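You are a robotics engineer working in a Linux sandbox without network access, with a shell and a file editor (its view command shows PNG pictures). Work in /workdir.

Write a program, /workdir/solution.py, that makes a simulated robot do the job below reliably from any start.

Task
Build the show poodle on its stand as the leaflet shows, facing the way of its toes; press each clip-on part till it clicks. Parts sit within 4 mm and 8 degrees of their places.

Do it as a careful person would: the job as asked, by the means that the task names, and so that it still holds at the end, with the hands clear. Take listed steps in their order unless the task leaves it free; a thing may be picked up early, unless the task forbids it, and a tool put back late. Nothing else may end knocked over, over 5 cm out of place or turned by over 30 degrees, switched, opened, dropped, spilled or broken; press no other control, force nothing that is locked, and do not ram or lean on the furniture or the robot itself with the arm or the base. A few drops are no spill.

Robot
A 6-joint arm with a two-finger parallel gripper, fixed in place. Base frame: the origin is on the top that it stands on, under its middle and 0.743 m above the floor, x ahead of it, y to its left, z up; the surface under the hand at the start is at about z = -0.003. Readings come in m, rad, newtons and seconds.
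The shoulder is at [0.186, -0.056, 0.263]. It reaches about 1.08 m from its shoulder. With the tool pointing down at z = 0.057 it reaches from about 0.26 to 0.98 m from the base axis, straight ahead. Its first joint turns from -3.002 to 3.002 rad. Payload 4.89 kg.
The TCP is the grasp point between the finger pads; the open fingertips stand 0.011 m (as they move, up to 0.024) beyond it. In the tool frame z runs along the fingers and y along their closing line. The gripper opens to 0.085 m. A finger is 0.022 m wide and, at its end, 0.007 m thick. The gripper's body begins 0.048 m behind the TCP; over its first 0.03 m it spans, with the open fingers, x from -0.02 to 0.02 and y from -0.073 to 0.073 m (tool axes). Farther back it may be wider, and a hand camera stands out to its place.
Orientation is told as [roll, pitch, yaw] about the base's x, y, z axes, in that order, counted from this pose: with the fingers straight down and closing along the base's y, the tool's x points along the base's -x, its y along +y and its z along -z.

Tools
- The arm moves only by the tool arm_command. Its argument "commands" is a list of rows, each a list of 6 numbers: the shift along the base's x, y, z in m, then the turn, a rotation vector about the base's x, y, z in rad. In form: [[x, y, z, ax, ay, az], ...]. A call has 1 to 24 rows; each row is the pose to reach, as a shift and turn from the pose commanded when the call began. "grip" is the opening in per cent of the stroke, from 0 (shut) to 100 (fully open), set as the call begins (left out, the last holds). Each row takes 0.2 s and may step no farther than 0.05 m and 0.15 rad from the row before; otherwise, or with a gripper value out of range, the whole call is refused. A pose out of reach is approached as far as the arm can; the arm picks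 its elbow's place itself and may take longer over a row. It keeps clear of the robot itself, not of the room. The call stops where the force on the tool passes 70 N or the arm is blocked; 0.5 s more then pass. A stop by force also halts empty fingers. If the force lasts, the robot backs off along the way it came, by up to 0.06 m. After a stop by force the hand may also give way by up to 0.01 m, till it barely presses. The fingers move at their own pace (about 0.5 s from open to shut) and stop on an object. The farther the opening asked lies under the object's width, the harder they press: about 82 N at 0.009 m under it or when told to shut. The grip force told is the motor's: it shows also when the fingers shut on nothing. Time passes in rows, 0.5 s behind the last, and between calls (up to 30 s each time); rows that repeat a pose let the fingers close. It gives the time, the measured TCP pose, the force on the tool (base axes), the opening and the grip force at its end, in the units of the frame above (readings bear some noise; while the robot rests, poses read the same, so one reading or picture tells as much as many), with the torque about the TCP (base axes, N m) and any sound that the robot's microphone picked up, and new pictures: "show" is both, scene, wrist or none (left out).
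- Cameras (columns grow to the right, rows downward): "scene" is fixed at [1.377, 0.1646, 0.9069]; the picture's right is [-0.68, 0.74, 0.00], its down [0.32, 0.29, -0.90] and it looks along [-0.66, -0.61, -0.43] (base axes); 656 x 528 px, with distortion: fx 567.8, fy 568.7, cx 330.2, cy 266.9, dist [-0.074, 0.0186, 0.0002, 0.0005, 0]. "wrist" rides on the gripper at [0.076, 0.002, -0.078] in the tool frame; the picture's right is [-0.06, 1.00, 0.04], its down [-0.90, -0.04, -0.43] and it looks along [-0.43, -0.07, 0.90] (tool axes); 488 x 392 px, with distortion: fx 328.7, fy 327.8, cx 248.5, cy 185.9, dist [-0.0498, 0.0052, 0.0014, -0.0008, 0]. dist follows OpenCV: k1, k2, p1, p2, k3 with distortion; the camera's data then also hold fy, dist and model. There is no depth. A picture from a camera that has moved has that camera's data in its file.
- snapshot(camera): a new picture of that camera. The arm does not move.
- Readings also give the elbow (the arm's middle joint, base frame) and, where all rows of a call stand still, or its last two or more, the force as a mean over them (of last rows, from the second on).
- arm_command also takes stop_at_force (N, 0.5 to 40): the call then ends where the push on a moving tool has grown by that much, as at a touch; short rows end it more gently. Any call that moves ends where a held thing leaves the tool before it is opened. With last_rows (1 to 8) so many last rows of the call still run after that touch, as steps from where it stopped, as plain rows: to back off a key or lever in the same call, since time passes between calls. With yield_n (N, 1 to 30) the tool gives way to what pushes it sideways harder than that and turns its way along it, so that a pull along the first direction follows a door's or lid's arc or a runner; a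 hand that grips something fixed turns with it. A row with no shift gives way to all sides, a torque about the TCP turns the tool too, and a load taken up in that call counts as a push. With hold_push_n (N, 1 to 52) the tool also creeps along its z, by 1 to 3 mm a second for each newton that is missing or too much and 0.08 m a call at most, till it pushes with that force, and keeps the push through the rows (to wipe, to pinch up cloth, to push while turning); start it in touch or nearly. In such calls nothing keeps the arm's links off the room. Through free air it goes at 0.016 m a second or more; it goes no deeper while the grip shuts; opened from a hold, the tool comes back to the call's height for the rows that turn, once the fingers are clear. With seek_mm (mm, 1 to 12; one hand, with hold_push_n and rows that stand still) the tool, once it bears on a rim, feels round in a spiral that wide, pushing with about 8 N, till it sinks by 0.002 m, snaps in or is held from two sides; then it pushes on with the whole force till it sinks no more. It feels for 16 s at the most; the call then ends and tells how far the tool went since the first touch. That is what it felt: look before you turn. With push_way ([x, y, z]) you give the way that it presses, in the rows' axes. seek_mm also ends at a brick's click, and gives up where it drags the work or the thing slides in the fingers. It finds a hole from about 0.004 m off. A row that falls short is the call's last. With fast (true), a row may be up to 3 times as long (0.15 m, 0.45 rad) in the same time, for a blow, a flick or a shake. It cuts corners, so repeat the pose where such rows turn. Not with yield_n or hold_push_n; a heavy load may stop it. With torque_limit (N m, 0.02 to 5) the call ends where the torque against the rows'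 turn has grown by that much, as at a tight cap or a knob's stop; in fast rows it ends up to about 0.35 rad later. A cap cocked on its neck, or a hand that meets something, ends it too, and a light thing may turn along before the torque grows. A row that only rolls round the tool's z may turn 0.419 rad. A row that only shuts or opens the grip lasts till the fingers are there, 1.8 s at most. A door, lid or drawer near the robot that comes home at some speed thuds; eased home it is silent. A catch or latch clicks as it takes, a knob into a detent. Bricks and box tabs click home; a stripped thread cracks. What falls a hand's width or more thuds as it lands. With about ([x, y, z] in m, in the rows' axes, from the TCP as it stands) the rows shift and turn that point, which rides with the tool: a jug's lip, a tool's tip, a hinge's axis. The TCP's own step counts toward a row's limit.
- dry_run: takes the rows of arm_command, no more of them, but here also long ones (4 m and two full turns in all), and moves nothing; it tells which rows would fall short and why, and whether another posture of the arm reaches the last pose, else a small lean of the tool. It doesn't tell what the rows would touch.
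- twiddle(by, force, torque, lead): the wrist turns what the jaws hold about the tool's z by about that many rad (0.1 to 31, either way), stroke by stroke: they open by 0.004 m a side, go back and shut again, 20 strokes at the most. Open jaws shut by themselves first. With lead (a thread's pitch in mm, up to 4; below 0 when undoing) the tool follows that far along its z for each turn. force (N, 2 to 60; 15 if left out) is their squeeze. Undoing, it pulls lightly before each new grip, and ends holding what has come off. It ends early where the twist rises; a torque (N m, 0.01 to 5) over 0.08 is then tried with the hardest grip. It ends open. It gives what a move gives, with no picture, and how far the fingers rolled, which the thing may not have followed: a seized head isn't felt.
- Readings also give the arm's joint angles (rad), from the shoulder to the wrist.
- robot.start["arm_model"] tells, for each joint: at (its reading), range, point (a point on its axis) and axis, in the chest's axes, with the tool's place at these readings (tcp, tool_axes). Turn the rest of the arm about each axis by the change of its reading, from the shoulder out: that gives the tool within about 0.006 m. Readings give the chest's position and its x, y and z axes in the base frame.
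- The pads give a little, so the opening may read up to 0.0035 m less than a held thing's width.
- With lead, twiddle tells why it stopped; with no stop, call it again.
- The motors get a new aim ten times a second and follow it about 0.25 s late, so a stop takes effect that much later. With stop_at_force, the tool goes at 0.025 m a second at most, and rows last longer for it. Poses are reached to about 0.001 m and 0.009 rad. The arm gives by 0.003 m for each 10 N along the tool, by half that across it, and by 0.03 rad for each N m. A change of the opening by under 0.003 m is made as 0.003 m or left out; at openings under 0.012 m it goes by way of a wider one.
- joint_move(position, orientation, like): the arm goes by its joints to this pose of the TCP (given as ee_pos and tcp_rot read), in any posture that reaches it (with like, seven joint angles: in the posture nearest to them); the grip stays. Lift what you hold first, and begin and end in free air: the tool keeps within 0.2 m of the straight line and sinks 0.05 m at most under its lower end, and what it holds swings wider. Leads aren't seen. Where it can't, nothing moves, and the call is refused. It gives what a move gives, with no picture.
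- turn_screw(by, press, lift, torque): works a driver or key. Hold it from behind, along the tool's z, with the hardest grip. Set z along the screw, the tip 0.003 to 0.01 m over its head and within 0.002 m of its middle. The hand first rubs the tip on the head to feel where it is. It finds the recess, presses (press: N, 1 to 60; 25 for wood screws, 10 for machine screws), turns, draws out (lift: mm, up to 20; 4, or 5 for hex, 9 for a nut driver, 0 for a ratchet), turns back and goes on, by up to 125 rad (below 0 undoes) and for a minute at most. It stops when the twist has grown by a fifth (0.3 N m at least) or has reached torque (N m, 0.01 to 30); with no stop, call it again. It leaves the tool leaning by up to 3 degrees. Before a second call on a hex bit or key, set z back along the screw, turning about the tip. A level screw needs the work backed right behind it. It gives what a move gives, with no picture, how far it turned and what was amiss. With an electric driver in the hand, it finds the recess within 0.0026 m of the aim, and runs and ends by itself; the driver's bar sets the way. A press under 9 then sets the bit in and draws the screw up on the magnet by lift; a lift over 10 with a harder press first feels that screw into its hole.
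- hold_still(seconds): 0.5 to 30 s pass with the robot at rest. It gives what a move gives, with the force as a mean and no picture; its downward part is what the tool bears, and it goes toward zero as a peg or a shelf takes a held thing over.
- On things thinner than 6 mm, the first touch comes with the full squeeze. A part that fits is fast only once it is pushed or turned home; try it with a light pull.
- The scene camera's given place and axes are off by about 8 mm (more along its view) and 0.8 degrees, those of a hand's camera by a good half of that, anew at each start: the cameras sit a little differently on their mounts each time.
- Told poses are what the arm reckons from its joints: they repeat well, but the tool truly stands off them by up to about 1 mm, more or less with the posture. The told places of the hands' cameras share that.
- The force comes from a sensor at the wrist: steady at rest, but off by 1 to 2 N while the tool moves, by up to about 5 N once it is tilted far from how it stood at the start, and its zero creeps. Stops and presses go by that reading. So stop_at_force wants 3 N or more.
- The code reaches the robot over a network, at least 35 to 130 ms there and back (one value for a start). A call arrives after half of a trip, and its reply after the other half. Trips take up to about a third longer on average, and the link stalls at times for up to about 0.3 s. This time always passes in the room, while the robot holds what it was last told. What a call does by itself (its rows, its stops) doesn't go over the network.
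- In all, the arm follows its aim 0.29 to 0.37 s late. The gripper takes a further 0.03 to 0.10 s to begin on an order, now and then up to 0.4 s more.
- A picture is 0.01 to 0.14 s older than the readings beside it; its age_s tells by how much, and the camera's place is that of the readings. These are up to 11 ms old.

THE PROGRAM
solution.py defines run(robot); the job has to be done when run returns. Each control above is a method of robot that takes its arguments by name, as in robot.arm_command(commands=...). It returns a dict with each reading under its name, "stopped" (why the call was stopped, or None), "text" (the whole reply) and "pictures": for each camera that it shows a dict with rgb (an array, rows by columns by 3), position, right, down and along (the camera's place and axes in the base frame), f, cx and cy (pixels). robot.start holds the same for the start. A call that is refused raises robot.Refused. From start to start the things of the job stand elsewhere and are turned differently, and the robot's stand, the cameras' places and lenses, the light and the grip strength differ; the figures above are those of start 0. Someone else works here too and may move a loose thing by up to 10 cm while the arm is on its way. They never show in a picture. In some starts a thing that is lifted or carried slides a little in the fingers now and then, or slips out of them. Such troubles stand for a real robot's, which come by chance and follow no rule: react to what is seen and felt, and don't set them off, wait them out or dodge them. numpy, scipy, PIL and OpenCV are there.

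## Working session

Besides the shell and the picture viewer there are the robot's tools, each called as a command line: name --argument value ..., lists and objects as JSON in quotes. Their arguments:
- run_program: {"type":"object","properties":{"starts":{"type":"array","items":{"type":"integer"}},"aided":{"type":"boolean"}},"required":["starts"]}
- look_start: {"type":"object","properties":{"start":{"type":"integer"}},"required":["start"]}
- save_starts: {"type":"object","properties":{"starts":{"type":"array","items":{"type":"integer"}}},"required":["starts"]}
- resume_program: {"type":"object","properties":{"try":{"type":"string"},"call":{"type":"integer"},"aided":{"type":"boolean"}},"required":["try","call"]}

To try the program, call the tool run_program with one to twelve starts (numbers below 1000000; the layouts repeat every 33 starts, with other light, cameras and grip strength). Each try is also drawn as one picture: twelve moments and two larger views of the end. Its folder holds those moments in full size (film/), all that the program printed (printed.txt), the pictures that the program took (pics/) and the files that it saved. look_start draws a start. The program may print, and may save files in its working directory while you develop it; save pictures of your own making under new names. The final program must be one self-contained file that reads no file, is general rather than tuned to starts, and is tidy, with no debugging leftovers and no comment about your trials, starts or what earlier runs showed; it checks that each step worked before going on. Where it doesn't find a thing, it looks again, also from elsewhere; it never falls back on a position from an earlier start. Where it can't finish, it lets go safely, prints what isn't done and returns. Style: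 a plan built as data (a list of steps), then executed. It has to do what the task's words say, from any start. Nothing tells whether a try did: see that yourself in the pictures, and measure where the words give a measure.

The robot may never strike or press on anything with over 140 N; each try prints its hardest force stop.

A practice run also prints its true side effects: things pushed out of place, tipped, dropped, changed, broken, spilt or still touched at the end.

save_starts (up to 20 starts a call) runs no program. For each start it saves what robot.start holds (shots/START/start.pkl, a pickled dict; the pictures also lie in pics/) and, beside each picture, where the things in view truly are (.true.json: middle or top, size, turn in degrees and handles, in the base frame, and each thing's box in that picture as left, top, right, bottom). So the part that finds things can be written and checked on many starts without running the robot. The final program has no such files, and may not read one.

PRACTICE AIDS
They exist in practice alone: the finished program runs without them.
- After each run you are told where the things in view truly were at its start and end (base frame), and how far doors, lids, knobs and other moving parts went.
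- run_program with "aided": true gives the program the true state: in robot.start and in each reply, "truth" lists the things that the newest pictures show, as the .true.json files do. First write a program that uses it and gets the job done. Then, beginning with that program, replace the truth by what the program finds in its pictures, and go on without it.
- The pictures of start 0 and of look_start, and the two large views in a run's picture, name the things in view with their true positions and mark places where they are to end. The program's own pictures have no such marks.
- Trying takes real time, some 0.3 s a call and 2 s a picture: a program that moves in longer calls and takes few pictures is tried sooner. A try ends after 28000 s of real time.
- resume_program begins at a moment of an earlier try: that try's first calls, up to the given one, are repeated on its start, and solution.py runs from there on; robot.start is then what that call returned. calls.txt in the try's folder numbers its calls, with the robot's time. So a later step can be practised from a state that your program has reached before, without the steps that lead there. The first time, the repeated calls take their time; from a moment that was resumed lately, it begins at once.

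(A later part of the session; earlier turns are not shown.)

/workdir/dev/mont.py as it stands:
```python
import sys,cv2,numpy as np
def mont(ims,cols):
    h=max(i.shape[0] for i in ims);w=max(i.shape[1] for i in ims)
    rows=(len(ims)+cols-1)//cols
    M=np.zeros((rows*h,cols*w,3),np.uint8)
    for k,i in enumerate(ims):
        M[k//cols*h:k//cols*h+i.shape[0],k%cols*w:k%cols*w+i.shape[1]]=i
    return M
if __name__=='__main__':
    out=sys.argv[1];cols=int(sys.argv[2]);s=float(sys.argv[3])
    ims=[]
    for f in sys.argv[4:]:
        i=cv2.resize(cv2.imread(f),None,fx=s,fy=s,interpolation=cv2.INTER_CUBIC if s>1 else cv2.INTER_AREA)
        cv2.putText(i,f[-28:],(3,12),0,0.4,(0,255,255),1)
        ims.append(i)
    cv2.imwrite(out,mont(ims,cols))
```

```bash
cd /workdir && awk '/STEP 5 /,/END/' runs/008_start0/trace.txt | cut -c1-220
```

```text
STEP 5 hind leg call 262 t 410 cpu 35
  #264 t415 20 [-174.8 -404.2  -74.1] {'grip': 100.0} -> [  82.3 -849.8   87.2] F [-0.3, -0.4, -1.0] gap 85.3/0 
  #265 pic look
  #267 t420 18 [-37.6 -20.1   5.7] {'grip': 100.0} -> [  45.1 -870.1   92.7] F [-0.6, -0.3, -0.3] gap 85.3/0 {'mean force': [-0.57, 0.03, -0.59]}
  #268 pic look
 measure hind leg [  49.8 -856.6   10.2] moved [-0.4  0.5 -0.5] tilt 82 err [-0.2 -0.6  0.2] truetilt 82 like 0.91 views 2
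 grasps 41 ['w30.8 o46.8 m-5.6 tilt31 slant113'] cpu 1.0
  #270 t426 20 [ 23.3  15.8 -30. ] {'grip': 55.1} -> [  68.5 -853.7   63. ] F [-0.6, -0.8, -0.5] gap 47.3/0 
  #271 pic pick
  #272 t430 12 [-21.5  -3.2 -36. ] {'stop_at_force': 6} -> [  46.7 -857.8   26.9] F [-0.7, -0.3, -0.7] gap 47.3/0 
  #273 t431 2 [0.3 0.9 0.1]  -> [  47.  -856.3   27.1] F [-0.6, -0.8, -1.4] gap 47.3/0 
  #274 t432 2 [-0.  -0.6 -0.1]  -> [  47.7 -857.    26.6] F [-0.6, -0.4, -1.0] gap 47.3/0 
  #275 t433 2 [-0.7  0.1  0.4]  -> [  46.1 -857.    26.9] F [-0.6, -0.8, -1.2] gap 47.3/0 
  #276 t435 3 [0. 0. 0.] {'grip': 23.3} -> [  46.2 -857.    27. ] F [-0.5, -0.6, -0.9] gap 30.0/80 {'mean force': [-0.52, -0.57, -0.98]}
  #277 t436 4 [ 0.  0. 16.]  -> [  46.2 -856.8   43. ] F [-0.4, -0.3, -2.1] gap 30.0/79 
  #278 t438 3 [-0. -0. 30.]  -> [  46.1 -856.8   73.1] F [-0.7, -0.4, -1.7] gap 30.0/79 
  #279 pic pick
 load d [-0.3 -0.1  0.8] base d [-0.1 -0.5  1.2] rot [-0.2 -0.8 -0.6] slant 112.4 agree 0.82 err [-1.1 -0.4 -0.3] truetilt 82
 set_down
  #281 t441 8 [173.3 121.5 -12.1]  -> [ 219.5 -734.9   60.9] F [-1.3, -0.3, -1.2] gap 30.0/79 
  #282 pic set_down
 load d [ 0.4  0.1 -0.4] base d [ 0.3  0.  -0.6] rot [-0.   0.4 -0.1] slant 112.9 agree 0.80 err [-0.1 -0.  -0.3] truetilt 82
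  #283 t443 7 [ -0.1  -0.4 -20.9] {'stop_at_force': 4} -> [ 220.1 -735.9   40.3] F [-1.2, -0.4, -1.2] gap 30.0/79 
  #284 t445 6 [-0.7  0.6 -4.8] {'stop_at_force': 3} -> [ 219.4 -735.2   35.3] F [-0.5, -0.4, -0.8] gap 30.0/79 
 let_go
  #285 t446 3 [0. 0. 0.] {'grip': 49.4} -> [ 219.4 -735.2   35.3] F [-0.6, -0.1, -0.3] gap 42.0/0 {'mean force': [-0.64, -0.32, -0.35]}
  #286 t448 6 [22.8 -0.2 38.8]  -> [ 242.1 -735.2   74.1] F [-1.1, -0.4, -1.3] gap 42.0/0 
  #288 t450 5 [13.5 -5.6 20.5] {'grip': 100.0} -> [ 255.2 -741.1   95. ] F [-0.9, -0.4, -1.1] gap 85.3/0 {'mean force': [-0.73, -0.32, -1.02]}
  #289 pic look
  #291 t455 20 [-32.3  19.8   5.3] {'grip': 100.0} -> [ 223.  -721.6  100.1] F [-0.1, 0.1, -0.3] gap 85.3/0 {'mean force': [0.21, -0.05, -0.44]}
  #292 pic look
 measure hind leg [ 223.6 -735.6   17.7] moved [ 0.8 -0.3 -0.3] tilt 82 err [ 0.6 -0.6 -0.3] truetilt 82 like 0.96 views 2
 grasps 41 ['w30.9 o46.9 m0.5 tilt0 slant82'] cpu 0.7
  #294 t460 12 [-11.2 -14.1 -31.1] {'grip': 55.2} -> [ 211.7 -735.4   69. ] F [-0.7, 0.5, -0.2] gap 47.3/0 
  #295 pic pick
  #296 t463 10 [ -0.2  -0.3 -34.9] {'stop_at_force': 6} -> [ 211.6 -735.6   34. ] F [-0.3, -0.2, 0.6] gap 47.3/0 
  #297 t464 2 [-0.1 -0.1  0.1]  -> [ 211.5 -735.6   34.2] F [-0.6, -0.1, 0.5] gap 47.3/0 
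  #298 t466 3 [0. 0. 0.] {'grip': 23.4} -> [ 211.5 -735.5   34.3] F [-0.6, 0.3, 0.1] gap 30.0/71 {'mean force': [-0.74, 0.16, 0.32]}
  #299 t467 4 [ 0.  0. 16.]  -> [ 211.4 -735.7   50.5] F [-0.5, 0.0, -1.1] gap 30.0/72 
  #300 t469 4 [ 0.  0. 30.]  -> [ 211.3 -735.5   80.4] F [-0.7, -0.2, -0.7] gap 30.0/71 
  #301 pic pick
 load d [-0.5 -0.1  0.4] base d [-0.6  0.1 -0.1] rot [-0.  -0.9 -0.4] slant 82.7 agree 0.97 err [-0.3 -0.5 -0.7] truetilt 82
 set_down
  #303 t474 21 [127.6 298.6  76.7]  -> [ 339.  -437.4  157. ] F [-3.0, 0.1, 0.4] gap 30.0/72 
  #304 t477 11 [ 19.3  77.5 -77.6]  -> [ 358.1 -359.3   79.1] F [-3.4, 0.9, 0.5] gap 30.0/71 
  #305 pic set_down
 load d [-0.2  0.5 -0.1] base d [-0.2  0.5 -0.1] rot [0. 0. 0.] slant 82.7 agree 0.95 err [ 0.6  1.  -0.5] truetilt 1
 home [ 357.7 -359.6   54.7]
  #306 t479 7 [ -0.4  -0.3 -20.4] {'stop_at_force': 4} -> [ 357.8 -359.8   58.9] F [-3.5, 0.5, 0.2] gap 30.0/71 
  #307 t481 6 [-0.1  0.2 -4.7] {'stop_at_force': 3} -> [ 357.7 -359.7   53.7] F [-3.7, 0.6, 0.5] gap 30.0/72 
 let_go
  #308 t483 3 [0. 0. 0.] {'grip': 49.4} -> [ 357.7 -359.7   53.7] F [-4.1, 0.6, 0.5] gap 41.5/0 {'mean force': [-3.6, 0.62, 0.37]}
  #309 t485 6 [ 16.7 -41.4   5.6]  -> [ 374.6 -401.2   59.9] F [-3.8, 0.7, 0.2] gap 41.5/0 
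  #311 t490 21 [-12.9  54.2  62.2] {'grip': 100.0} -> [ 361.4 -347.4  121.6] F [-0.4, -0.5, -0.7] gap 84.8/0 {'mean force': [-0.67, -0.37, -0.54]}
  #312 pic look
  #314 t495 21 [ 15.8 -13.5  -1. ] {'grip': 100.0} -> [ 377.3 -360.3  120.7] F [-1.0, -0.3, -1.2] gap 84.8/0 
  #315 t497 5 [ 3.4 -2.1 -4.9] {'grip': 100.0} -> [ 380.6 -362.9  116.3] F [-0.8, -0.1, -0.4] gap 84.8/0 
  #316 pic look
 measure hind leg [ 352.4 -345.8   39.3] moved [ 0.1 -0.4  0.1] tilt 0 err [0.4 0.2 0.3] truetilt 0 like 0.94 views 2
 grasps 379 ['w30.8 o46.8 m7.9 tilt0 slant0'] cpu 2.5
  #318 t503 8 [-27.9  17.6  -8.5] {'grip': 55.1} -> [ 352.3 -344.7  107.7] F [-0.5, 0.0, 0.0] gap 46.7/0 
  #319 pic pick
  #320 t506 12 [  0.1  -0.9 -41.4] {'stop_at_force': 6} -> [ 353.  -345.8   65.9] F [-0.6, 0.2, -0.2] gap 46.7/0 
  #321 t507 2 [-0.6  0.2  0.4]  -> [ 352.6 -345.1   66.1] F [-0.9, 0.1, -0.3] gap 46.7/0 
  #322 t508 2 [-0.2 -0.5  0.2]  -> [ 352.2 -346.4   66.6] F [-0.6, 0.2, -0.2] gap 46.7/0 
  #323 t510 2 [ 0.2  0.8 -0.3]  -> [ 352.1 -345.2   66.7] F [-0.2, -0.1, -0.3] gap 46.7/0 
  #324 t511 3 [0. 0. 0.] {'grip': 23.3} -> [ 352.1 -345.2   66.8] F [-0.2, -0.3, 2.9] gap 30.0/72 {'mean force': [-0.3, 0.0, 1.78]}
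  #325 t513 4 [ 0.  0. 16.]  -> [ 352.1 -345.    82.6] F [-0.4, 0.5, -0.9] gap 30.0/72 
  #326 t514 4 [-0.  0. 30.]  -> [ 352.6 -345.4  112.3] F [0.0, -0.4, -1.1] gap 30.0/72 
  #327 pic pick
 load d [-0.6  0.4  0.7] base d [-0.4  0.3  0.7] rot [ 0.3  0.3 -0. ] slant 0.7 agree 0.91 err [ 0.3  0.  -0.7] truetilt 0
 fit
  #329 t519 17 [-125.7 -116.4   38.9]  -> [ 226.6 -461.3  151.5] F [-0.3, -0.1, -0.2] gap 30.0/72 
  #330 pic fit
 load d [-0.9 -0.1  0.7] base d [-0.9 -0.2  0.7] rot [ 0.1 -0.   0. ] slant 0.8 agree 0.86 err [-0.5 -0.6 -1.1] truetilt 1
 model d [ 0.4 -0.4  0. ] yaw 0.11 agree 0.91 True err [-0.  -0.6  1.8] truetilt 0
 home [ 228.  -461.9  116.8]
  #331 t520 3 [  1.4  -0.6 -10.6]  -> [ 227.9 -462.7  141.4] F [-0.2, -0.3, -0.4] gap 30.0/72 
  #332 t522 2 [ 0.1  0.8 -0.5]  -> [ 228.3 -462.1  140.1] F [-0.4, -0.3, 0.1] gap 30.0/72 
  #333 t523 2 [-0.3  0.2  0.8]  -> [ 227.7 -461.1  141.1] F [-0.5, -0.1, 0.0] gap 30.0/72 
  #334 pic fit
 load d [0.1 0.1 0.1] base d [0.2 0.1 0.1] rot [0.  0.2 0. ] slant 0.9 agree 0.79 err [-1.  -1.2 -0.6] truetilt 0
 model d [0.  0.1 0. ] yaw 0.02 agree 0.91 True err [-0.  -0.5  1.8] truetilt 0
 home [ 227.9 -461.8  116.9]
  #335 t524 2 [ 0.2 -0.7 -1.2]  -> [ 228.2 -462.2  139.9] F [-0.6, -0.2, -0.6] gap 30.0/72 
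  #336 t525 2 [-0.3  0.4  0. ]  -> [ 228.2 -462.2  139.9] F [-0.6, -0.3, -0.4] gap 30.0/72 
  #337 t526 2 [-0.3  0.4  0. ]  -> [ 227.6 -461.3  139.9] F [-0.6, -0.1, -0.6] gap 30.0/72 
  #338 t529 11 [  0.3  -0.5 -10. ] {'stop_at_force': 4} -> [ 227.5 -461.6  129.9] F [-0.8, -0.1, -0.2] gap 30.0/72 
  #339 t531 5 [  0.4  -0.2 -10. ] {'stop_at_force': 8} -> [ 227.8 -462.2  120.2] F [-1.2, -0.3, 0.2] gap 30.0/72 
  #340 t533 8 [ 0.1  0.4 -6.3] {'stop_at_force': 4} -> [ 227.9 -461.9  117. ] F [-1.6, -0.6, 0.6] gap 30.0/72 {'stopped': "stopped in row 7: the force on the tool changed by as much as was asked; the commanded pose now l
  #341 t534 2 [ 0.  0. -2.]  -> [ 228.  -461.8  116.9] F [-3.1, -1.2, 4.4] gap 30.0/71 
  #342 t535 2 [ 0.  0. -2.]  -> [ 227.9 -462.1  116.7] F [-1.9, 1.7, 10.5] gap 30.0/72 
  #343 t537 2 [ 0.  0. -2.]  -> [ 228.1 -462.   116.6] F [-2.9, 1.8, 15.6] gap 30.0/72 
  #344 t538 2 [ 0.  0. -2.]  -> [ 227.6 -462.   115.9] F [-5.8, 2.2, 18.4] gap 30.0/72 {'heard': 'snap'}
  #345 t539 2 [ 0.  0. -2.]  -> [ 227.4 -462.1  115.8] F [-4.8, 3.1, 22.5] gap 30.0/72 
  #346 t540 2 [ 0.  0. -2.]  -> [ 227.4 -462.1  115.8] F [-5.4, 6.1, 29.3] gap 30.0/72 
  #347 t541 2 [ 0.  0. -2.]  -> [ 227.4 -462.2  115.8] F [-4.7, 6.6, 34.2] gap 30.0/71 
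  #348 t542 2 [ 0.  0. -2.]  -> [ 227.3 -462.2  115.8] F [-5.0, 8.1, 39.4] gap 30.0/72 
  #349 t544 2 [ 0.  0. -2.]  -> [ 227.3 -462.2  115.8] F [-4.7, 9.5, 44.3] gap 30.0/72 
  #350 t545 2 [ 0.  0. -2.]  -> [ 227.3 -462.2  115.7] F [-4.8, 10.4, 49.5] gap 30.0/72 
  #351 t546 2 [ 0.  0. -2.]  -> [ 227.2 -462.4  115.7] F [-5.7, 12.1, 54.8] gap 30.0/72 
  #352 t547 2 [ 0.  0. -2.]  -> [ 227.2 -462.4  115.7] F [-5.7, 13.5, 59.8] gap 30.0/71 
  #353 t548 1 [ 0.   0.  17.3]  -> [ 227.2 -462.2  115.7] F [-4.0, 0.6, 13.0] gap 30.0/72 
 let_go
  #354 t550 3 [0. 0. 0.] {'grip': 49.4} -> [ 227.1 -462.3  115.7] F [-0.7, -0.1, -0.4] gap 42.5/0 {'mean force': [-0.47, -0.33, -0.15]}
  #355 t552 6 [ 0.2  1.  50. ]  -> [ 228.  -460.8  160.3] F [-0.6, 0.3, -0.6] gap 42.8/0 
  #357 t556 15 [ 92.5  79.3 127.2] {'grip': 100.0} -> [ 321.  -381.1  287.5] F [-0.2, -0.5, -1.2] gap 85.3/0 {'mean force': [-0.01, -0.43, -0.9]}
  #358 pic look
  #360 t561 21 [  95.7 -185.     4.3] {'grip': 100.0} -> [ 416.6 -566.4  291.7] F [-1.1, 0.1, -0.8] gap 85.3/0 
  #361 t563 5 [  3.7  -5.7 -50.1] {'grip': 100.0} -> [ 420.4 -571.7  241.8] F [-1.3, -0.8, -1.0] gap 85.3/0 
  #362 pic look
  #363 dry would fall short: row 23, 24 (row 23: the arm would meet the robot's body; short by 0.008 m and 0.157 rad; no clear posture reache
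  #364 dry would fall short: row 23, 24 (row 23: the arm would meet the robot's body; short by 0.009 m and 0.175 rad; no clear posture reache
  #365 dry would fall short: row 22, 23, 24 (row 22: the arm would meet the robot's body; short by 0.01 m and 0.175 rad; no clear posture rea
  #366 dry would fall short: row 22, 23, 24 (row 22: the arm would meet the robot's body; short by 0.035 m and 0.192 rad; no clear posture re
  #367 dry would fall short: row 21, 22, 23, 24 (row 21: the arm would meet the robot's body; short by 0.003 m and 0.052 rad; no clear postur
  #368 dry would fall short: row 20, 21, 22, 23, 24 (row 20: the arm would meet the robot's body; short by 0.003 m and 0.052 rad; no clear po
  #369 dry would fall short: row 22, 23, 24 (row 22: the arm would meet the robot's body; short by 0.021 m and 0.052 rad; no clear posture re
  #371 t569 21 [-190.5   17.5   47.5] {'grip': 100.0} -> [ 229.9 -554.7  289.1] F [-0.8, -0.2, 0.3] gap 85.3/0 
  #372 t573 18 [-97.   58.2  -1.9] {'grip': 100.0} -> [ 133.3 -496.3  287.2] F [-0.7, 0.8, 0.0] gap 85.3/0 {'mean force': [-0.67, 0.4, 0.04]}
  #373 pic look
  #375 t578 21 [  61.2 -161.3  -22.7] {'grip': 100.0} -> [ 194. -657.  264.] F [-2.2, 0.4, 1.1] gap 85.3/0 
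  #376 t580 2 [  0.    0.6 -22.7] {'grip': 100.0} -> [ 194.5 -656.7  241.9] F [-2.0, 0.1, 1.2] gap 85.3/0 
  #377 pic look
   f stand [-0.   0.  -0.3] d [ 0.   0.  -0.3] tilt 0.1 agree 0.88 err [-0.  -0.5  1.8] truetilt 0
   f ankle cuff [-55.3  17.9  32.4] d [-0.2  0.1 -0.1] tilt 0.6 agree 0.96 err [ 0.1 -0.1  0.4] truetilt 0
   f ankle cuff [-55.3 -17.3  32.5] d [0.5 0.5 0. ] tilt 0.5 agree 0.99 err [ 0.  -0.1  0.4] truetilt 0
   f ankle cuff [55.2 18.3 32.2] d [ 0.4  0.  -0.3] tilt 0.7 agree 0.99 err [-0.1  0.1  0.5] truetilt 0
   f ankle cuff [ 54.4 -17.6  32.3] d [ 0.2  0.5 -0.2] tilt 0.6 agree 0.95 err [-0.2 -0.9  0.5] truetilt 0
   f hind leg [-55.   18.2  60.7] d [0.2 0.2 0.2] tilt 0.2 agree 0.84 err [ 0.1 -0.   0.1] truetilt 0
   f hind leg [-55.2 -18.1  60.6] d [-0.1  0.2  0.1] tilt 0.2 agree 0.89 err [ 0.  -0.   0.1] truetilt 0
END call 377 t 580 cpu 44
```

```bash
cd /workdir && awk '/STEP 1 /,/STEP 5 /' runs/008_start0/trace.txt | grep -v " pic \| 2 \[" | cut -c1-175; grep -m1 "stopped in row 7" runs/008_start0/trace.txt
```

```text
STEP 1 ankle cuff call 86 t 137 cpu 19
  #88 t143 21 [ -56.8 -470.8  -29.7] {'grip': 100.0} -> [ 202.8 -917.6  103. ] F [0.2, 0.3, -1.0] gap 84.8/0 
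  #92 t149 21 [-9.1 -2.9 -1.4] {'grip': 100.0} -> [ 193.6 -920.2   71.9] F [-0.2, -0.2, -0.4] gap 84.8/0 
  #93 t151 6 [-1.9  4.7  1.9] {'grip': 100.0} -> [ 191.4 -914.9   73.6] F [-0.1, -0.5, -0.5] gap 84.8/0 {'mean force': [-0.1, -0.03, -0.5]}
 measure ankle cuff [ 190.3 -930.2   10.4] moved [-0.3  0.7 -0.1] tilt 0 err [ 0.3 -0.2  0.4] truetilt 0 like 0.88 views 2
 grasps 140 ['w31.4 o47.4 m6.8 tilt12 slant12'] cpu 1.7
  #96 t156 7 [  2.8  -5.9 -15.7] {'grip': 55.7} -> [ 194.2 -920.6   58.1] F [0.1, -0.2, -0.2] gap 48.0/0 
  #98 t158 10 [ -2.8  -6.8 -33.3] {'stop_at_force': 6} -> [ 192.  -927.8   25. ] F [0.2, 0.5, 0.0] gap 48.0/0 
  #102 t164 3 [0. 0. 0.] {'grip': 24.0} -> [ 191.3 -928.6   24.5] F [0.2, 0.4, -0.5] gap 26.7/47 {'mean force': [0.05, 0.3, -0.21]}
  #103 t166 4 [ 0.  0. 16.]  -> [ 191.  -928.4   40.1] F [0.1, 0.5, -1.2] gap 26.7/47 
  #104 t167 3 [ 0.  0. 30.]  -> [ 191.1 -928.4   70.8] F [-0.5, -0.1, -1.9] gap 26.7/46 
 load d [ 0.4  0.1 -0.3] base d [ 0.   0.2 -0.4] rot [-0.2 -1.8 -0. ] slant 13.9 agree 0.67 err [ 0.1 -0.4  0.1] truetilt 0
 fit
  #107 t172 21 [ 18.4 293.2  55.2]  -> [ 209.9 -635.1  125. ] F [-0.6, 0.0, -0.2] gap 26.7/46 
  #108 t175 10 [ 15.2 170.9 -10.8]  -> [ 224.8 -463.5  114.5] F [-0.4, 0.2, 0.2] gap 26.7/47 {'mean force': [-0.63, 0.66, 0.08]}
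 load d [-1.7  0.3  2.3] base d [-1.3  0.3  2.4] rot [0.2 2.1 0. ] slant 11.8 agree 0.85 err [-0.7 -1.  -1.8] truetilt 2
 model d [-0.  -0.1  0. ] yaw 0.07 agree 0.98 True err [-0.2 -0.4  1.8] truetilt 0
 home [ 225.8 -463.1   56.7]
 load d [-0.3 -0.1  0.3] base d [-0.3 -0.1  0.3] rot [-0.1  0.3 -0. ] slant 11.5 agree 0.84 err [-1.1 -1.4 -2.8] truetilt 1
 model d [ 0. -0.  0.] yaw -0.02 agree 0.97 True err [-0.2 -0.4  1.8] truetilt 0
 home [ 226.2 -463.    57. ]
  #117 t186 12 [  0.5   0.2 -10.7] {'stop_at_force': 4} -> [ 226.1 -463.1   97.2] F [-1.0, 0.0, 0.3] gap 26.7/47 {'stopped': "stopped in row 12: the force on the tool changed 
  #118 t189 14 [  0.1   0.1 -37.2] {'stop_at_force': 8} -> [ 225.9 -463.4   61.5] F [-3.6, -0.9, 3.1] gap 26.7/47 
  #119 t191 9 [ 0.3  0.4 -7.5] {'stop_at_force': 4} -> [ 225.7 -463.4   56.5] F [-0.8, -0.1, -0.1] gap 26.7/47 {'stopped': "stopped in row 7: the force on the tool changed by 
  #120 t192 1 [0. 0. 0.]  -> [ 225.7 -463.4   56.6] F [-2.9, -1.7, 0.2] gap 26.7/46 {'mean force': [-2.22, -1.06, 0.09]}
 let_go
  #121 t194 3 [0. 0. 0.] {'grip': 45.5} -> [ 226.3 -462.6   56.4] F [-0.5, 0.6, 0.5] gap 38.5/0 {'mean force': [-0.93, 0.39, 0.47]}
  #122 t196 7 [-8.  -5.9 49. ]  -> [ 218.1 -468.6  105.7] F [-0.1, 0.3, -0.3] gap 38.5/0 
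STEP 2 ankle cuff call 122 t 196 cpu 21
  #124 t200 14 [ -21.  -337.5  -24.4] {'grip': 100.0} -> [ 197.6 -806.1   81.2] F [0.0, -0.3, -0.7] gap 85.3/0 
  #127 t205 18 [-15.2 -18.9   2.5] {'grip': 100.0} -> [ 182.1 -825.5   83.9] F [-0.5, 0.0, -0.5] gap 85.3/0 {'mean force': [-0.27, 0.07, -0.58]}
 measure ankle cuff [ 185.2 -820.    18. ] moved [-0.1  0.1 -0.4] tilt 0 err [ 0.2 -0.  -0. ] truetilt 0 like 0.84 views 2
 grasps 202 ['w31.5 o47.5 m7.6 tilt0 slant0'] cpu 2.6
  #130 t210 6 [  3.    5.4 -19.2] {'grip': 55.8} -> [ 185.3 -819.3   65. ] F [-0.1, 0.6, 0.2] gap 47.3/0 
  #132 t213 10 [ -0.2  -0.8 -32.3] {'stop_at_force': 6} -> [ 185.  -820.7   32.6] F [-0.2, 0.1, 0.7] gap 47.3/0 
  #136 t218 3 [0. 0. 0.] {'grip': 24.1} -> [ 185.  -820.6   32.9] F [-0.4, 0.2, 0.8] gap 26.5/39 {'mean force': [-0.41, 0.21, 0.65]}
  #137 t219 4 [ 0.  0. 16.]  -> [ 184.9 -820.3   48.1] F [0.0, 0.3, -0.9] gap 26.5/39 
  #138 t221 4 [-0. -0. 30.]  -> [ 184.9 -820.3   78.2] F [0.0, 0.5, -0.4] gap 26.5/39 
 load d [-1.4 -0.   1.3] base d [-1.2 -0.   1.3] rot [-0.1  1.  -0. ] slant 0.6 agree 0.90 err [-0.8  0.4 -1.1] truetilt 0
 fit
  #141 t225 16 [119.8 280.1  39.7]  -> [ 305.  -540.8  118. ] F [-0.5, -0.2, -0.2] gap 26.0/37 {'mean force': [-0.4, 0.35, -0.32]}
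 load d [-0.7  0.2 -0.8] base d [-0.4  0.2 -0.8] rot [ 0.1  1.4 -0. ] slant 1.9 agree 0.87 err [-1.7  0.2 -1.4] truetilt 1
 model d [-0.3 -0.   0. ] yaw 0.03 agree 0.80 True err [-0.5 -0.5  1.8] truetilt 0
 home [ 305.5 -540.    55.8]
  #143 t227 3 [  0.5   0.8 -12. ]  -> [ 305.7 -539.1  106.4] F [-0.7, 0.2, 0.0] gap 26.0/37 
 load d [0.6 0.  0.1] base d [0.6 0.  0. ] rot [ 0.   0.3 -0. ] slant 2.2 agree 0.89 err [-1.  -0.4 -2.3] truetilt 1
 model d [ 0.5 -0.   0. ] yaw 0.00 agree 0.79 True err [ 0.  -0.5  1.8] truetilt 0
 home [ 305.5 -539.9   55.9]
  #150 t236 11 [-0.4  0.5 -9.8] {'stop_at_force': 4} -> [ 305.  -539.5   96.8] F [-0.5, -0.9, 0.1] gap 26.0/37 {'stopped': "stopped in row 11: the force on the tool changed by
  #151 t238 14 [  0.5  -0.4 -37.9] {'stop_at_force': 8} -> [ 304.5 -539.5   82.3] F [-0.6, -0.2, -0.6] gap 26.0/37 {'stopped': "stopped in row 8: the force on the tool changed
  #152 t239 21 [  0.7  -0.3 -20.6] {'stop_at_force': 4} -> [ 304.7 -539.6   82.7] F [-1.1, 0.1, -0.1] gap 26.0/37 {'stopped': "stopped in row 3: the force on the tool changed 
  #153 t240 1 [0. 0. 0.]  -> [ 304.7 -539.6   82.7] F [-4.5, 0.8, 0.4] gap 26.0/37 {'mean force': [-3.06, 0.0, 0.05]}
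 let_go
  #154 t242 3 [0. 0. 0.] {'grip': 45.3} -> [ 304.6 -539.6   82.6] F [-0.2, 0.2, 0.3] gap 38.7/0 {'mean force': [-0.38, 0.28, -0.12]}
  #155 t244 7 [ 1.7 -0.2 50. ]  -> [ 307.  -539.5  132.8] F [-0.3, 0.9, -0.5] gap 38.7/0 
STEP 3 ankle cuff call 155 t 244 cpu 25
  #157 t249 18 [ -35.5 -299.7  -50. ] {'grip': 100.0} -> [ 271.8 -839.3   82.2] F [-0.2, 0.7, 0.4] gap 85.3/0 
  #160 t254 21 [11.9 10.3 -0.6] {'grip': 100.0} -> [ 283.7 -829.4   82.5] F [-0.2, 0.5, -0.4] gap 85.3/0 
  #161 t256 3 [0.5 1.3 0.6] {'grip': 100.0} -> [ 284.3 -827.9   83. ] F [-0.2, 0.8, -0.6] gap 85.3/0 {'mean force': [0.09, 0.48, -0.47]}
  #164 t260 16 [-16.7 -19.6  -0.8] {'grip': 100.0} -> [ 267.8 -847.2   82. ] F [-1.4, 0.3, 0.0] gap 85.3/0 
 measure ankle cuff [ 285.6 -845.3   17.7] moved [-0.2  0.5 -1.5] tilt 0 err [-0.4 -0.3 -0.3] truetilt 0 like 0.79 views 3
 grasps 294 ['w31.2 o37.2 m1.6 tilt0 slant0'] cpu 2.4
  #167 t268 20 [ 18.2   1.7 -16.1] {'grip': 43.8} -> [ 285.7 -845.8   65.9] F [-0.5, -0.1, 0.2] gap 37.5/0 
  #169 t271 10 [  0.1   0.4 -33.4] {'stop_at_force': 6} -> [ 286.2 -845.1   32.4] F [-0.3, 0.1, 0.0] gap 37.5/0 
  #173 t277 3 [0. 0. 0.] {'grip': 23.8} -> [ 285.6 -845.3   33.5] F [-0.5, 0.2, -0.1] gap 26.0/39 {'mean force': [-0.52, 0.24, -0.25]}
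  #174 t278 4 [ 0.  0. 16.]  -> [ 285.6 -845.6   49.1] F [-0.3, 0.6, -0.8] gap 26.0/40 
  #175 t280 3 [ 0. -0. 30.]  -> [ 285.5 -845.5   79.1] F [-0.3, 0.4, -1.3] gap 26.0/40 
 load d [-1.   0.3  1.1] base d [-0.7  0.3  1.1] rot [-0.   1.5 -0. ] slant 1.1 agree 0.87 err [ 0.6 -1.6 -1.8] truetilt 0
 fit
  #178 t285 20 [-11.5 291.5  39.5]  -> [ 274.2 -554.   118.4] F [-0.5, -0.1, -0.6] gap 26.0/39 {'mean force': [-0.63, 0.53, -0.56]}
 load d [-1.   0.3 -0.7] base d [-1.7  0.3 -0.7] rot [-0.  -3.1  0. ] slant 2.0 agree 0.76 err [-1.7 -1.6 -2.8] truetilt 4
 model d [-0.2 -0.3 -0. ] yaw -0.01 agree 0.91 True err [-0.2 -0.7  1.8] truetilt 0
 home [ 273.8 -553.9   56.8]
  #180 t286 3 [ -0.4   0.1 -11.4]  -> [ 274.3 -554.2  107.5] F [0.1, 0.4, -0.1] gap 26.0/39 
 load d [ 0.7 -0.1 -0.3] base d [ 0.7 -0.1 -0.3] rot [-0.2  0.1 -0. ] slant 1.9 agree 0.78 err [-0.7 -1.1 -2.5] truetilt 1
 model d [-0.2  0.2 -0. ] yaw -0.00 agree 0.92 True err [-0.3 -0.6  1.8] truetilt 0
 home [ 273.1 -554.2   56.5]
  #187 t296 12 [  0.7  -0.2 -10.5] {'stop_at_force': 4} -> [ 273.2 -554.3   96.7] F [-0.8, -0.6, 0.4] gap 26.0/39 {'stopped': "stopped in row 12: the force on the tool changed
  #188 t299 14 [ -0.1   0.1 -37.2] {'stop_at_force': 8} -> [ 272.3 -554.3   60.5] F [-3.1, -1.6, 2.2] gap 26.0/39 
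  #189 t300 9 [ 0.8  0.1 -7. ] {'stop_at_force': 4} -> [ 272.5 -554.7   59.2] F [-0.8, 0.3, 0.0] gap 26.0/39 {'stopped': "stopped in row 4: the force on the tool changed by as
  #190 t301 1 [0. 0. 0.]  -> [ 272.5 -554.6   59.2] F [-2.6, -1.8, -0.6] gap 26.0/39 {'mean force': [-2.0, -0.9, -0.36]}
 let_go
  #191 t303 3 [0. 0. 0.] {'grip': 44.7} -> [ 273.6 -554.7   59.1] F [-0.5, 0.2, -0.5] gap 37.5/0 {'mean force': [-0.74, -0.14, -0.36]}
  #192 t305 6 [-1.1 -1.  50. ]  -> [ 272.3 -555.5  109.6] F [-0.2, 0.2, -0.6] gap 37.5/0 
STEP 4 hind leg call 192 t 305 cpu 29
  #194 t308 10 [ -86.4 -218.7  -15.3] {'grip': 100.0} -> [ 185.7 -774.3   94.2] F [-0.1, 0.0, -0.7] gap 85.3/0 
  #197 t313 18 [-27.  -33.3   5.9] {'grip': 100.0} -> [ 158.7 -807.3  100.3] F [-0.3, 0.2, -0.6] gap 85.3/0 {'mean force': [-0.25, 0.31, -0.31]}
 measure hind leg [ 158.  -791.2   17.6] moved [-0.8  2.4 -0.2] tilt 80 err [-0.  -0.2 -0.4] truetilt 81 like 0.99 views 2
 grasps 41 ['w31.0 o47.0 m-3.4 tilt16 slant68'] cpu 0.8
  #200 t319 21 [-11.6   1.1  -2.1] {'grip': 55.2} -> [ 147.6 -806.4   98.1] F [-1.0, 0.4, -0.2] gap 47.3/0 
  #201 t323 17 [ -8.5   0.3 -30.6] {'grip': 55.2} -> [ 138.9 -805.5   67.2] F [-1.1, 0.6, 0.4] gap 47.3/0 
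  #203 t326 8 [  4.1   6.3 -26.2] {'stop_at_force': 6} -> [ 142.8 -800.3   41.2] F [-0.8, 0.2, 0.3] gap 47.3/0 
  #207 t331 3 [0. 0. 0.] {'grip': 23.5} -> [ 143.4 -799.4   40.9] F [-0.9, 0.5, 0.6] gap 30.0/80 {'mean force': [-0.84, 0.45, 0.68]}
  #208 t333 4 [ 0.  0. 16.]  -> [ 143.4 -799.3   56.8] F [-0.6, 0.0, -0.5] gap 30.0/79 
  #209 t334 4 [ 0.  0. 30.]  -> [ 143.4 -799.2   87.3] F [-0.8, 0.3, -0.5] gap 30.0/79 
 load d [-0.8  0.2  0.4] base d [-0.9  0.7 -0. ] rot [-0.3 -0.7 -0.9] slant 69.6 agree 0.96 err [-0.2  0.4 -0.2] truetilt 81
 set_down
  #212 t339 21 [99.9 63.7 40. ]  -> [ 243.1 -735.8  127.1] F [-1.6, -0.5, -2.6] gap 30.0/79 
  #213 t341 3 [  0.    0.  -41.8]  -> [ 242.7 -735.4   85.5] F [-1.5, 0.1, -1.9] gap 30.0/79 
 load d [ 0.  -0.   0.1] base d [-0.  -0.  -0.1] rot [-0.  -0.4  0. ] slant 70.0 agree 0.96 err [-0.4 -0.3 -0. ] truetilt 0
 home [ 243.6 -735.3   60.4]
  #215 t343 7 [  0.9   0.1 -21.1] {'stop_at_force': 4} -> [ 243.7 -735.7   67.7] F [-1.6, -0.2, -2.0] gap 30.0/80 {'stopped': "stopped in row 7: the force on the tool changed 
 let_go
  #216 t345 3 [0. 0. 0.] {'grip': 49.4} -> [ 243.7 -735.7   67.8] F [-1.3, -0.3, -1.9] gap 42.0/0 {'mean force': [-1.34, -0.14, -1.66]}
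  #217 t346 6 [42.2 -0.1 15.7]  -> [ 286.3 -735.9   84.2] F [-2.0, 0.0, -1.8] gap 42.0/0 
  #219 t350 14 [-55.9   5.5  45.9] {'grip': 100.0} -> [ 230.  -730.5  129.6] F [-0.8, 0.3, -0.3] gap 84.8/0 
  #222 t356 21 [22.5  1.4 -1.2] {'grip': 100.0} -> [ 252.4 -728.5  128.5] F [-0.5, -0.7, -1.1] gap 84.8/0 
  #223 t357 4 [ 2.5  0.7 -4.7] {'grip': 100.0} -> [ 255.2 -728.6  123.9] F [-0.5, -0.2, -1.3] gap 84.8/0 
 measure hind leg [ 222.7 -736.1   39.9] moved [ 0.2 -0.2 -7.4] tilt 0 err [ 0.7 -0.1  0.9] truetilt 0 like 0.99 views 2
 grasps 404 ['w30.9 o46.9 m7.9 tilt0 slant0'] cpu 2.5
  #226 t362 7 [-32.6  -7.4 -15.6] {'grip': 55.2} -> [ 222.2 -735.9  108.3] F [-0.2, 0.4, 0.1] gap 46.7/0 
  #228 t366 12 [  0.5  -0.2 -41.7] {'stop_at_force': 6} -> [ 223.9 -736.1   66.9] F [-0.3, 0.4, 0.0] gap 46.7/0 
  #232 t371 3 [0. 0. 0.] {'grip': 23.4} -> [ 223.  -735.6   67.4] F [-0.5, 0.6, 1.8] gap 30.5/62 {'mean force': [-0.56, 0.75, 1.04]}
  #233 t372 4 [ 0.  0. 16.]  -> [ 222.9 -735.6   82.2] F [-0.3, 0.2, -1.4] gap 30.5/62 
  #234 t374 4 [ 0.  0. 30.]  -> [ 223.1 -735.5  112.3] F [-0.3, 0.6, -0.8] gap 30.5/62 
 load d [ 0.4  0.1 -0.4] base d [ 0.2  0.3 -0.4] rot [-0.3 -0.4  0. ] slant 0.3 agree 0.71 err [1.2 0.3 0.2] truetilt 0
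 fit
  #237 t378 15 [ 33.7 287.4  38. ]  -> [ 256.5 -448.6  150.3] F [-0.1, -0.1, -1.0] gap 30.5/62 {'mean force': [-0.32, 0.28, -0.81]}
 load d [-1.   0.2  1.5] base d [-0.6  0.   1.5] rot [ 0.2  0.7 -0. ] slant 0.5 agree 0.81 err [ 0.2 -0.5 -0.3] truetilt 1
 model d [0.3 0.2 0. ] yaw -0.01 agree 0.83 True err [-0.  -0.3  1.8] truetilt 0
 home [ 257.5 -446.6  116.7]
 load d [-0.1 -0.3  0.6] base d [-0.1 -0.4  0.6] rot [ 0.1 -0.1  0. ] slant 0.4 agree 0.76 err [-0.1 -1.3 -1.4] truetilt 1
 model d [-0.4  0.1  0. ] yaw -0.02 agree 0.77 True err [-0.5 -0.2  1.8] truetilt 0
 home [ 257.4 -446.6  117.3]
  #246 t388 12 [  0.3   0.2 -10.3] {'stop_at_force': 4} -> [ 257.6 -446.3  129.9] F [-0.7, 0.0, -0.2] gap 30.5/62 
  #247 t390 5 [-0.2 -0.3 -9.6] {'stop_at_force': 8} -> [ 257.6 -446.7  120.3] F [-0.4, -0.4, -0.5] gap 30.5/62 
  #248 t392 8 [-0.2  0.1 -6. ] {'stop_at_force': 4} -> [ 257.7 -446.9  117.6] F [-0.5, 0.0, 0.7] gap 30.5/62 {'stopped': "stopped in row 7: the force on the tool changed by as
  #260 t406 1 [ 0.  0. 16.]  -> [ 257.4 -447.   116.1] F [1.4, 1.7, 13.3] gap 30.5/62 
 let_go
  #261 t408 3 [0. 0. 0.] {'grip': 50.0} -> [ 257.4 -447.   116.1] F [-0.2, 0.2, -0.3] gap 43.2/0 {'mean force': [-0.26, 0.04, 0.09]}
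  #262 t410 7 [ 0.2  0.8 50. ]  -> [ 257.4 -445.4  161.2] F [-0.6, 0.1, -0.6] gap 43.2/0 
STEP 5 hind leg call 262 t 410 cpu 35
  #82 t132 14 [  0.5   0.4 -36.8] {'stop_at_force': 8} -> [ 257.6 -447.5   82.7] F [-2.9, -2.3, -2.0] gap 26.0/37 {'stopped': "stopped in row 7: the force on the tool changed by as much as was asked; the commanded pose now lies on the row's line, as far along as the tool got", 'stopped in row 7': "the force on the tool changed by as much as was asked; the commanded pose now lies on the row's line, as far along as the tool got"}
```

```bash
cd /workdir && cat src/30_mats.py src/32_find.py; cat dev/draw.py
```

```text
# --------------------------------------------------------------------------- finding things

class Chart:
    """A square, level grid of cells round a centre."""

    def __init__(self, centre, radius, cell):
        self.cell = cell
        line = np.arange(-radius, radius, cell)
        self.xy = np.dstack(np.meshgrid(line + centre[0], line + centre[1]))

    def points(self, height):
        return np.dstack([self.xy, np.broadcast_to(height, self.xy.shape[:2])])

    def disc(self, radius):
        size = 2 * int(round(radius / self.cell)) + 1
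        return cv2.getStructuringElement(cv2.MORPH_ELLIPSE, (size, size))

    def mean(self, values, kernel):
        return cv2.filter2D(values.astype(np.float32), -1, kernel / kernel.sum(), borderType=cv2.BORDER_CONSTANT)

    def peaks(self, score, apart, floor, count):
        """The highest local maxima, as (row, column)."""
        top = ndimage.maximum_filter(score, 2 * int(apart / self.cell) + 1)
        cells = np.argwhere((score == top) & (score > floor))
        return sorted(map(tuple, cells), key=lambda cell: -score[cell])[:count]


def spot_mats(views):
    """The rough middles of the two green mats, or None."""
    chart = Chart((0, 0), 1.3, 0.01)
    points = chart.points(0.0)
    score = np.zeros(points.shape[:2], np.float32)
    inner, ring = chart.disc(0.12), chart.disc(0.24) - np.pad(chart.disc(0.19), 5)
    for view in views:
        pixels = view.project(points)
        seen = view.holds(pixels)
        colour = np.log(sample(cv2.GaussianBlur(view.rgb, (0, 0), 1), pixels) + 8)
        light = colour.mean(2)
        near = seen & (length(chart.xy) < 0.9)
        if near.sum() < 500:
            continue
        colour -= np.median(colour[near & (light >= np.percentile(light[near], 85))], axis=0)
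        red, green, blue = np.moveaxis(colour, 2, 0)
        felt = seen & (green - red > 0.11) & (green - blue > -0.04) & (green < -0.15) & (blue > red)
        bench = seen & (colour.mean(2) > -0.4) & ~felt
        merit = (chart.mean(felt, inner) - chart.mean(felt, ring)) * np.minimum(chart.mean(bench, ring) / 0.35, 1)
        score = np.maximum(score, cv2.GaussianBlur(merit, (0, 0), 3))
    score[(length(chart.xy) < 0.25) | (length(chart.xy) > 1.05)] = 0
    pairs = [pair for pair in itertools.combinations(chart.peaks(score, 0.15, 0.2, 5), 2)
             if 0.45 < length(chart.xy[pair[0]] - chart.xy[pair[1]]) < 0.8]
    if not pairs:
        return None
    return sorted((points[cell] for cell in max(pairs, key=lambda pair: score[pair[0]] * score[pair[1]])), key=length)


def seen_values(views, points, image_of):
    """For each view, its image's values at these points; NaN where it does not see them."""
    pixels = [view.project(points) for view in views]
    return np.array([np.where(view.sees(at), sample(image_of(view), at), np.nan) for view, at in zip(views, pixels)])


def ranked(values, share):
    """The value that this share of the seeing views lie under; 0 where fewer than two see."""
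    count = np.isfinite(values).sum(0)
    rank = (share * count).astype(int).clip(0, len(values) - 1)
    return np.where(count >= 2, np.take_along_axis(np.sort(values, 0), rank[None], 0)[0], 0)


def solidity(views, points):
    """How surely each point lies within something of the parts' warm colours."""
    return ranked(seen_values(views, points, lambda view: view.warm), 0.22)


def balance_white(views, middles):
    """Takes the bench round the mats as the camera's white."""
    ring = np.array([middle + reach * heading(angle) for middle in middles for reach in (0.2, 0.23)
                     for angle in np.arange(0, 6.28, 0.05)])
    colours = np.vstack([sample(view.rgb, view.project(ring))[view.sees(view.project(ring))] for view in views]) + 1
    colours = colours[colours.sum(1) > np.percentile(colours.sum(1), 35)]
    views[0].camera.white = np.median(colours / colours.mean(1, keepdims=True), axis=0)
    for view in views:
        view.develop()


class Mat:
    """A felt mat with a raised rim."""

    FELT, RIM, RIM_WIDTH, PEG = 8.3 * MM, 12.5 * MM, 5 * MM, 12 * MM

    def __init__(self, views, middle, bench):
        chart = Chart(middle, 0.28, 1.5 * MM)
        cold = seen_values(views, chart.points(bench + self.RIM), lambda view: -view.warmth)
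        felt = cv2.morphologyEx((ranked(cold, 0.5) > 0.075).astype(np.uint8), cv2.MORPH_OPEN, chart.disc(4 * MM))
        labels, count = ndimage.label(felt)
        sizes = ndimage.sum(length(chart.xy - middle[:2]) < 0.15, labels, np.arange(1, count + 1))
        if not count or sizes.max() * chart.cell ** 2 < 0.015:
            raise Trouble("a mat is not where it seemed to be")
        centre, sides, angle = cv2.minAreaRect(chart.xy[labels == 1 + sizes.argmax()].astype(np.float32))
        self.pose = Pose([*centre, bench], turn(EZ * np.radians(angle)))
        self.half = np.array(sides) / 2

    def beyond(self, points):
        """How far the points lie outside the felt."""
        return (np.abs(self.pose.inverse()(points)[..., :2]) - self.half).max(-1)

    @cached_property
    def rim(self):
        points = Chart(self.pose.p, 0.25, 2 * MM).points(self.pose.p[2] + self.RIM)
        points = points[np.abs(self.beyond(points) - self.RIM_WIDTH / 2) <= self.RIM_WIDTH / 2]
        return np.vstack([points, points[::2] - 5 * MM * EZ])

    def pegs(self, views, things):
        """Points of the small wooden pegs that stand on the felt."""
        chart = Chart(self.pose.p, 0.21, 1.2 * MM)
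        points = chart.points(self.pose.p[2] + self.FELT + self.PEG / 2)
        warmth = seen_values(views, points, lambda view: np.where(view.uncovered(things, 2), view.warmth, np.float32("nan")))
        inside = (self.beyond(points) < -7 * MM) & (np.isfinite(warmth).sum(0) >= 2)
        if not inside.any():
            return np.zeros((0, 3))
        warmth = ranked(warmth, 0.22)
        score = np.where(inside, warmth - 0.35 * np.median(warmth[inside]), -1)
        feet = [points[cell] for cell in chart.peaks(score, 6 * MM, 0, 60)]
        return np.array([foot + 2 * MM * heading(a) + z * self.PEG * EZ
                         for foot in feet for a in (0, 1.57, 3.14, 4.71) for z in (0, 0.5)]).reshape(-1, 3)


def find_leaflet(views, bench):
    """The leaflet on its easel, as a wedge, from the print that matches between pictures."""
    sift, points = cv2.SIFT_create(contrastThreshold=0.02), []
    marks = [sift.detectAndCompute(cv2.normalize(view.planes[..., 0], None, 0, 255, cv2.NORM_MINMAX, cv2.CV_8U), view.clear)
             for view in views]
    for (one, (keys, codes)), (two, (other_keys, other_codes)) in itertools.combinations(zip(views, marks), 2):
        base = two.pose.p - one.pose.p
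        if not 0.06 < length(base) < 0.35 or min(len(keys), len(other_keys)) < 10:
            continue
        for best, second in cv2.BFMatcher().knnMatch(codes, other_codes, k=2):
            if best.distance < 0.75 * second.distance:
                rays = np.c_[one.rays(keys[best.queryIdx].pt), -two.rays(other_keys[best.trainIdx].pt)]
                depths = np.linalg.lstsq(rays, base, rcond=None)[0]
                if length(rays @ depths - base) < 4 * MM and 0.1 < depths.min() and depths.max() < 0.8:
                    points.append(one.pose.p + depths[0] * rays[:, 0])
    points = np.array([point for point in points if 0.015 < point[2] - bench < 0.4])
    random, members = np.random.default_rng(0), []
    for _ in range(600 if len(points) > 30 else 0):
        a, b, c = points[random.choice(len(points), 3, replace=False)]
        normal = unit(np.cross(b - a, c - a))
        close = points[(np.abs((points - a) @ normal) < 4 * MM) & (points[:, 2] > bench + 0.04)]
        if 0.1 < abs(normal[2]) < 0.8 and len(close) > len(members):
            members = close
    if len(members) < 30:
        raise Trouble("the leaflet was not found")
    middle = members.mean(0)
    normal = np.linalg.svd(members - middle, full_matrices=False)[2][2]
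    normal *= np.sign(normal[2])
    along = unit(np.cross(EZ, normal))
    up = np.cross(normal, along)
    spread = np.sort((members - middle) @ along)[[2, -3]]
    half = max(215 + max(404 - np.ptp(spread) / MM, 0) / 2, np.ptp(spread) / MM / 2 + 10)
    foot = middle + along * spread.mean() - up * (middle[2] - bench) / up[2]
    top = 310 * np.array([length(up[:2]), up[2]])
    section = np.vstack([np.linspace((-5, 0), top - (5, 0), 12), np.linspace((top[0] + 40, 0), top + (8, 0), 12)])
    wedge = Piece([(x, y, z) for x in np.linspace(-half, half, 16) for y, z in section], "steel")
    return Thing(Kind("leaflet", [wedge]), Pose(foot, np.c_[along, np.cross(EZ, along), EZ]))


def rest_poses(kind, scale):
    """The kind's ways of lying on the level z = 0, each as a list of things turned about z."""
    for lean in kind.leans:
        count = 1 if kind.jaws is None and lean % 180 == 0 else 24 if kind.radius < 0.06 else 48
        things = []
        for yaw in np.arange(count) * 2 * np.pi / count:
            thing = Thing(kind, Pose(R=turn(yaw * EZ) @ turn(np.radians(lean) * EX)), scale)
            thing.nudge(-np.r_[thing.centre[:2], thing.world(kind.points)[:, 2].min()])
            things.append(thing)
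        yield things


def footprint(thing, chart):
    """A filter that answers to the thing's coloured outline, seen from above."""
    half = int((thing.kind.radius * thing.scale + 0.01) / chart.cell)
    mask = np.zeros((2 * half + 1,) * 2, np.uint8)
    for piece in thing.pieces:
        if piece.colour not in ("steel", "plate"):
            corners = cv2.convexHull(((thing.world(piece.points)[:, :2] / chart.cell + half) * 16).astype(np.int32))
            cv2.fillConvexPoly(mask, corners, int(piece.colour != "bore" or piece.radius < 6 * MM), shift=4)
    around = cv2.dilate(mask, chart.disc(7 * MM)) - cv2.dilate(mask, chart.disc(2 * MM))
    return (mask / mask.sum() - 0.7 * around / around.sum()).astype(np.float32)


def colour_match(thing, views, others):
    """How well the colours just inside the outline suit the thing (0 to 1)."""
    colours = []
    for view in views:
        points, normals, names = outline(thing, view, others)
        chosen = (names != "bore") & (names != "plate")
        colours.append(sample(view.planes, view.project(thing.world(points[chosen])) - 2 * normals[chosen]))
    light, warm, yellow = np.vstack(colours).T
    if len(light) < 12:
        return 0.0
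    warmth, hue = warm / (light + 10), np.median(yellow) / max(np.median(warm), 1)
    ramp = {"pink": (0.45, 0.2), "yellow": (0.05, 0.27), "red": (0.0, -0.2), "plate": (0.45, 0.2)}[thing.kind.colour]
    suits = np.clip((hue - ramp[0]) / (ramp[1] - ramp[0]), 0, 1)
    return np.mean(warmth > 0.05) * (0.6 + 0.4 * suits)


def likeness(thing, views, others=()):
    views = [view for view in views if thing.shows_in(view)]
    return agreement(thing, views, others) * colour_match(thing, views, others) if views else 0.0


def best_views(views, point, count=4):
    seeing = [view for view in views if view.sees(view.project(point[None]))[0]]
    return sorted(seeing, key=lambda view: length(view.pose.p - point))[:count]


def candidates(kind, scale, views, chart, floor, others=(), tries=5):
    """Fitted guesses of where things of this kind lie on the chart, as (likeness, thing)."""
    found = []
    for things in rest_poses(kind, scale):
        main = next(piece for piece in kind.pieces if piece.colour != "plate")
        solid = solidity(views, chart.points(floor + things[0].world(main.centre)[2])).astype(np.float32)
        scores = np.array([cv2.filter2D(solid, -1, footprint(thing, chart), borderType=cv2.BORDER_CONSTANT) for thing in things])
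        for cell in chart.peaks(scores.max(0), 0.008, 0.4, tries):
            best = scores[(slice(None), *cell)].argmax()
            for index in {best, (best + len(things) // 2) % len(things)}:
                thing = things[index].at(things[index].pose.shifted(chart.points(floor)[cell]))
                near = best_views(views, thing.centre)
                if len(near) >= 2:
                    reach = max(6 * MM * near[0].focal[0] / length(near[0].pose.p - thing.centre), 4)
                    adjust([thing], near, ties(4 * MM, 0.1), others, (reach, 0.7 * reach, 2.5, 2))
                    found.append((likeness(thing, near, others), thing))
    return sorted(found, key=lambda pair: -pair[0])


def clash(a, b):
    """Whether two things claim the same room."""
    if length(a.centre - b.centre) > a.kind.radius + b.kind.radius:
        return False
    return max(a.contains(b.cloud, 1 * MM).mean(), b.contains(a.cloud, 1 * MM).mean()) > 0.15


from mont import mont
def crop(thing,view,others=(),size=320,reach=2.5,label='',edges=True,half=None):
    P=view.project(thing.world(np.vstack([p.points for p in thing.pieces])))
    c=(P.min(0)+P.max(0))/2;h=half or min((P.max(0)-P.min(0)).max()/2+10,260);k=size/2/h
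    M=np.array([[k,0,size/2-k*c[0]],[0,k,size/2-k*c[1]]])
    im=cv2.warpAffine((255*(view.rgb.clip(0,255)/255)**.8)[...,::-1].astype(np.uint8),M,(size,size),flags=cv2.INTER_CUBIC)
    f=lambda p:tuple(int(round(x*16)) for x in (p-c)*k+size/2)
    for pa in patches(thing,view):
        if pa.piece.colour=='steel': cv2.polylines(im,[np.array([f(q) for q in pa.corners])],True,(255,255,0),1,16,4)
    e=find_edges(thing,view,reach,others)
    for p,w,o in zip(view.project(thing.world(e.points)),e.weights,e.offsets):
        cv2.circle(im,f(p),12,(255,60,0) if w>.4 and abs(o)<1 else (0,0,255),-1,16,4)
    cv2.putText(im,label,(3,12),0,.4,(0,255,255))
    return im
```

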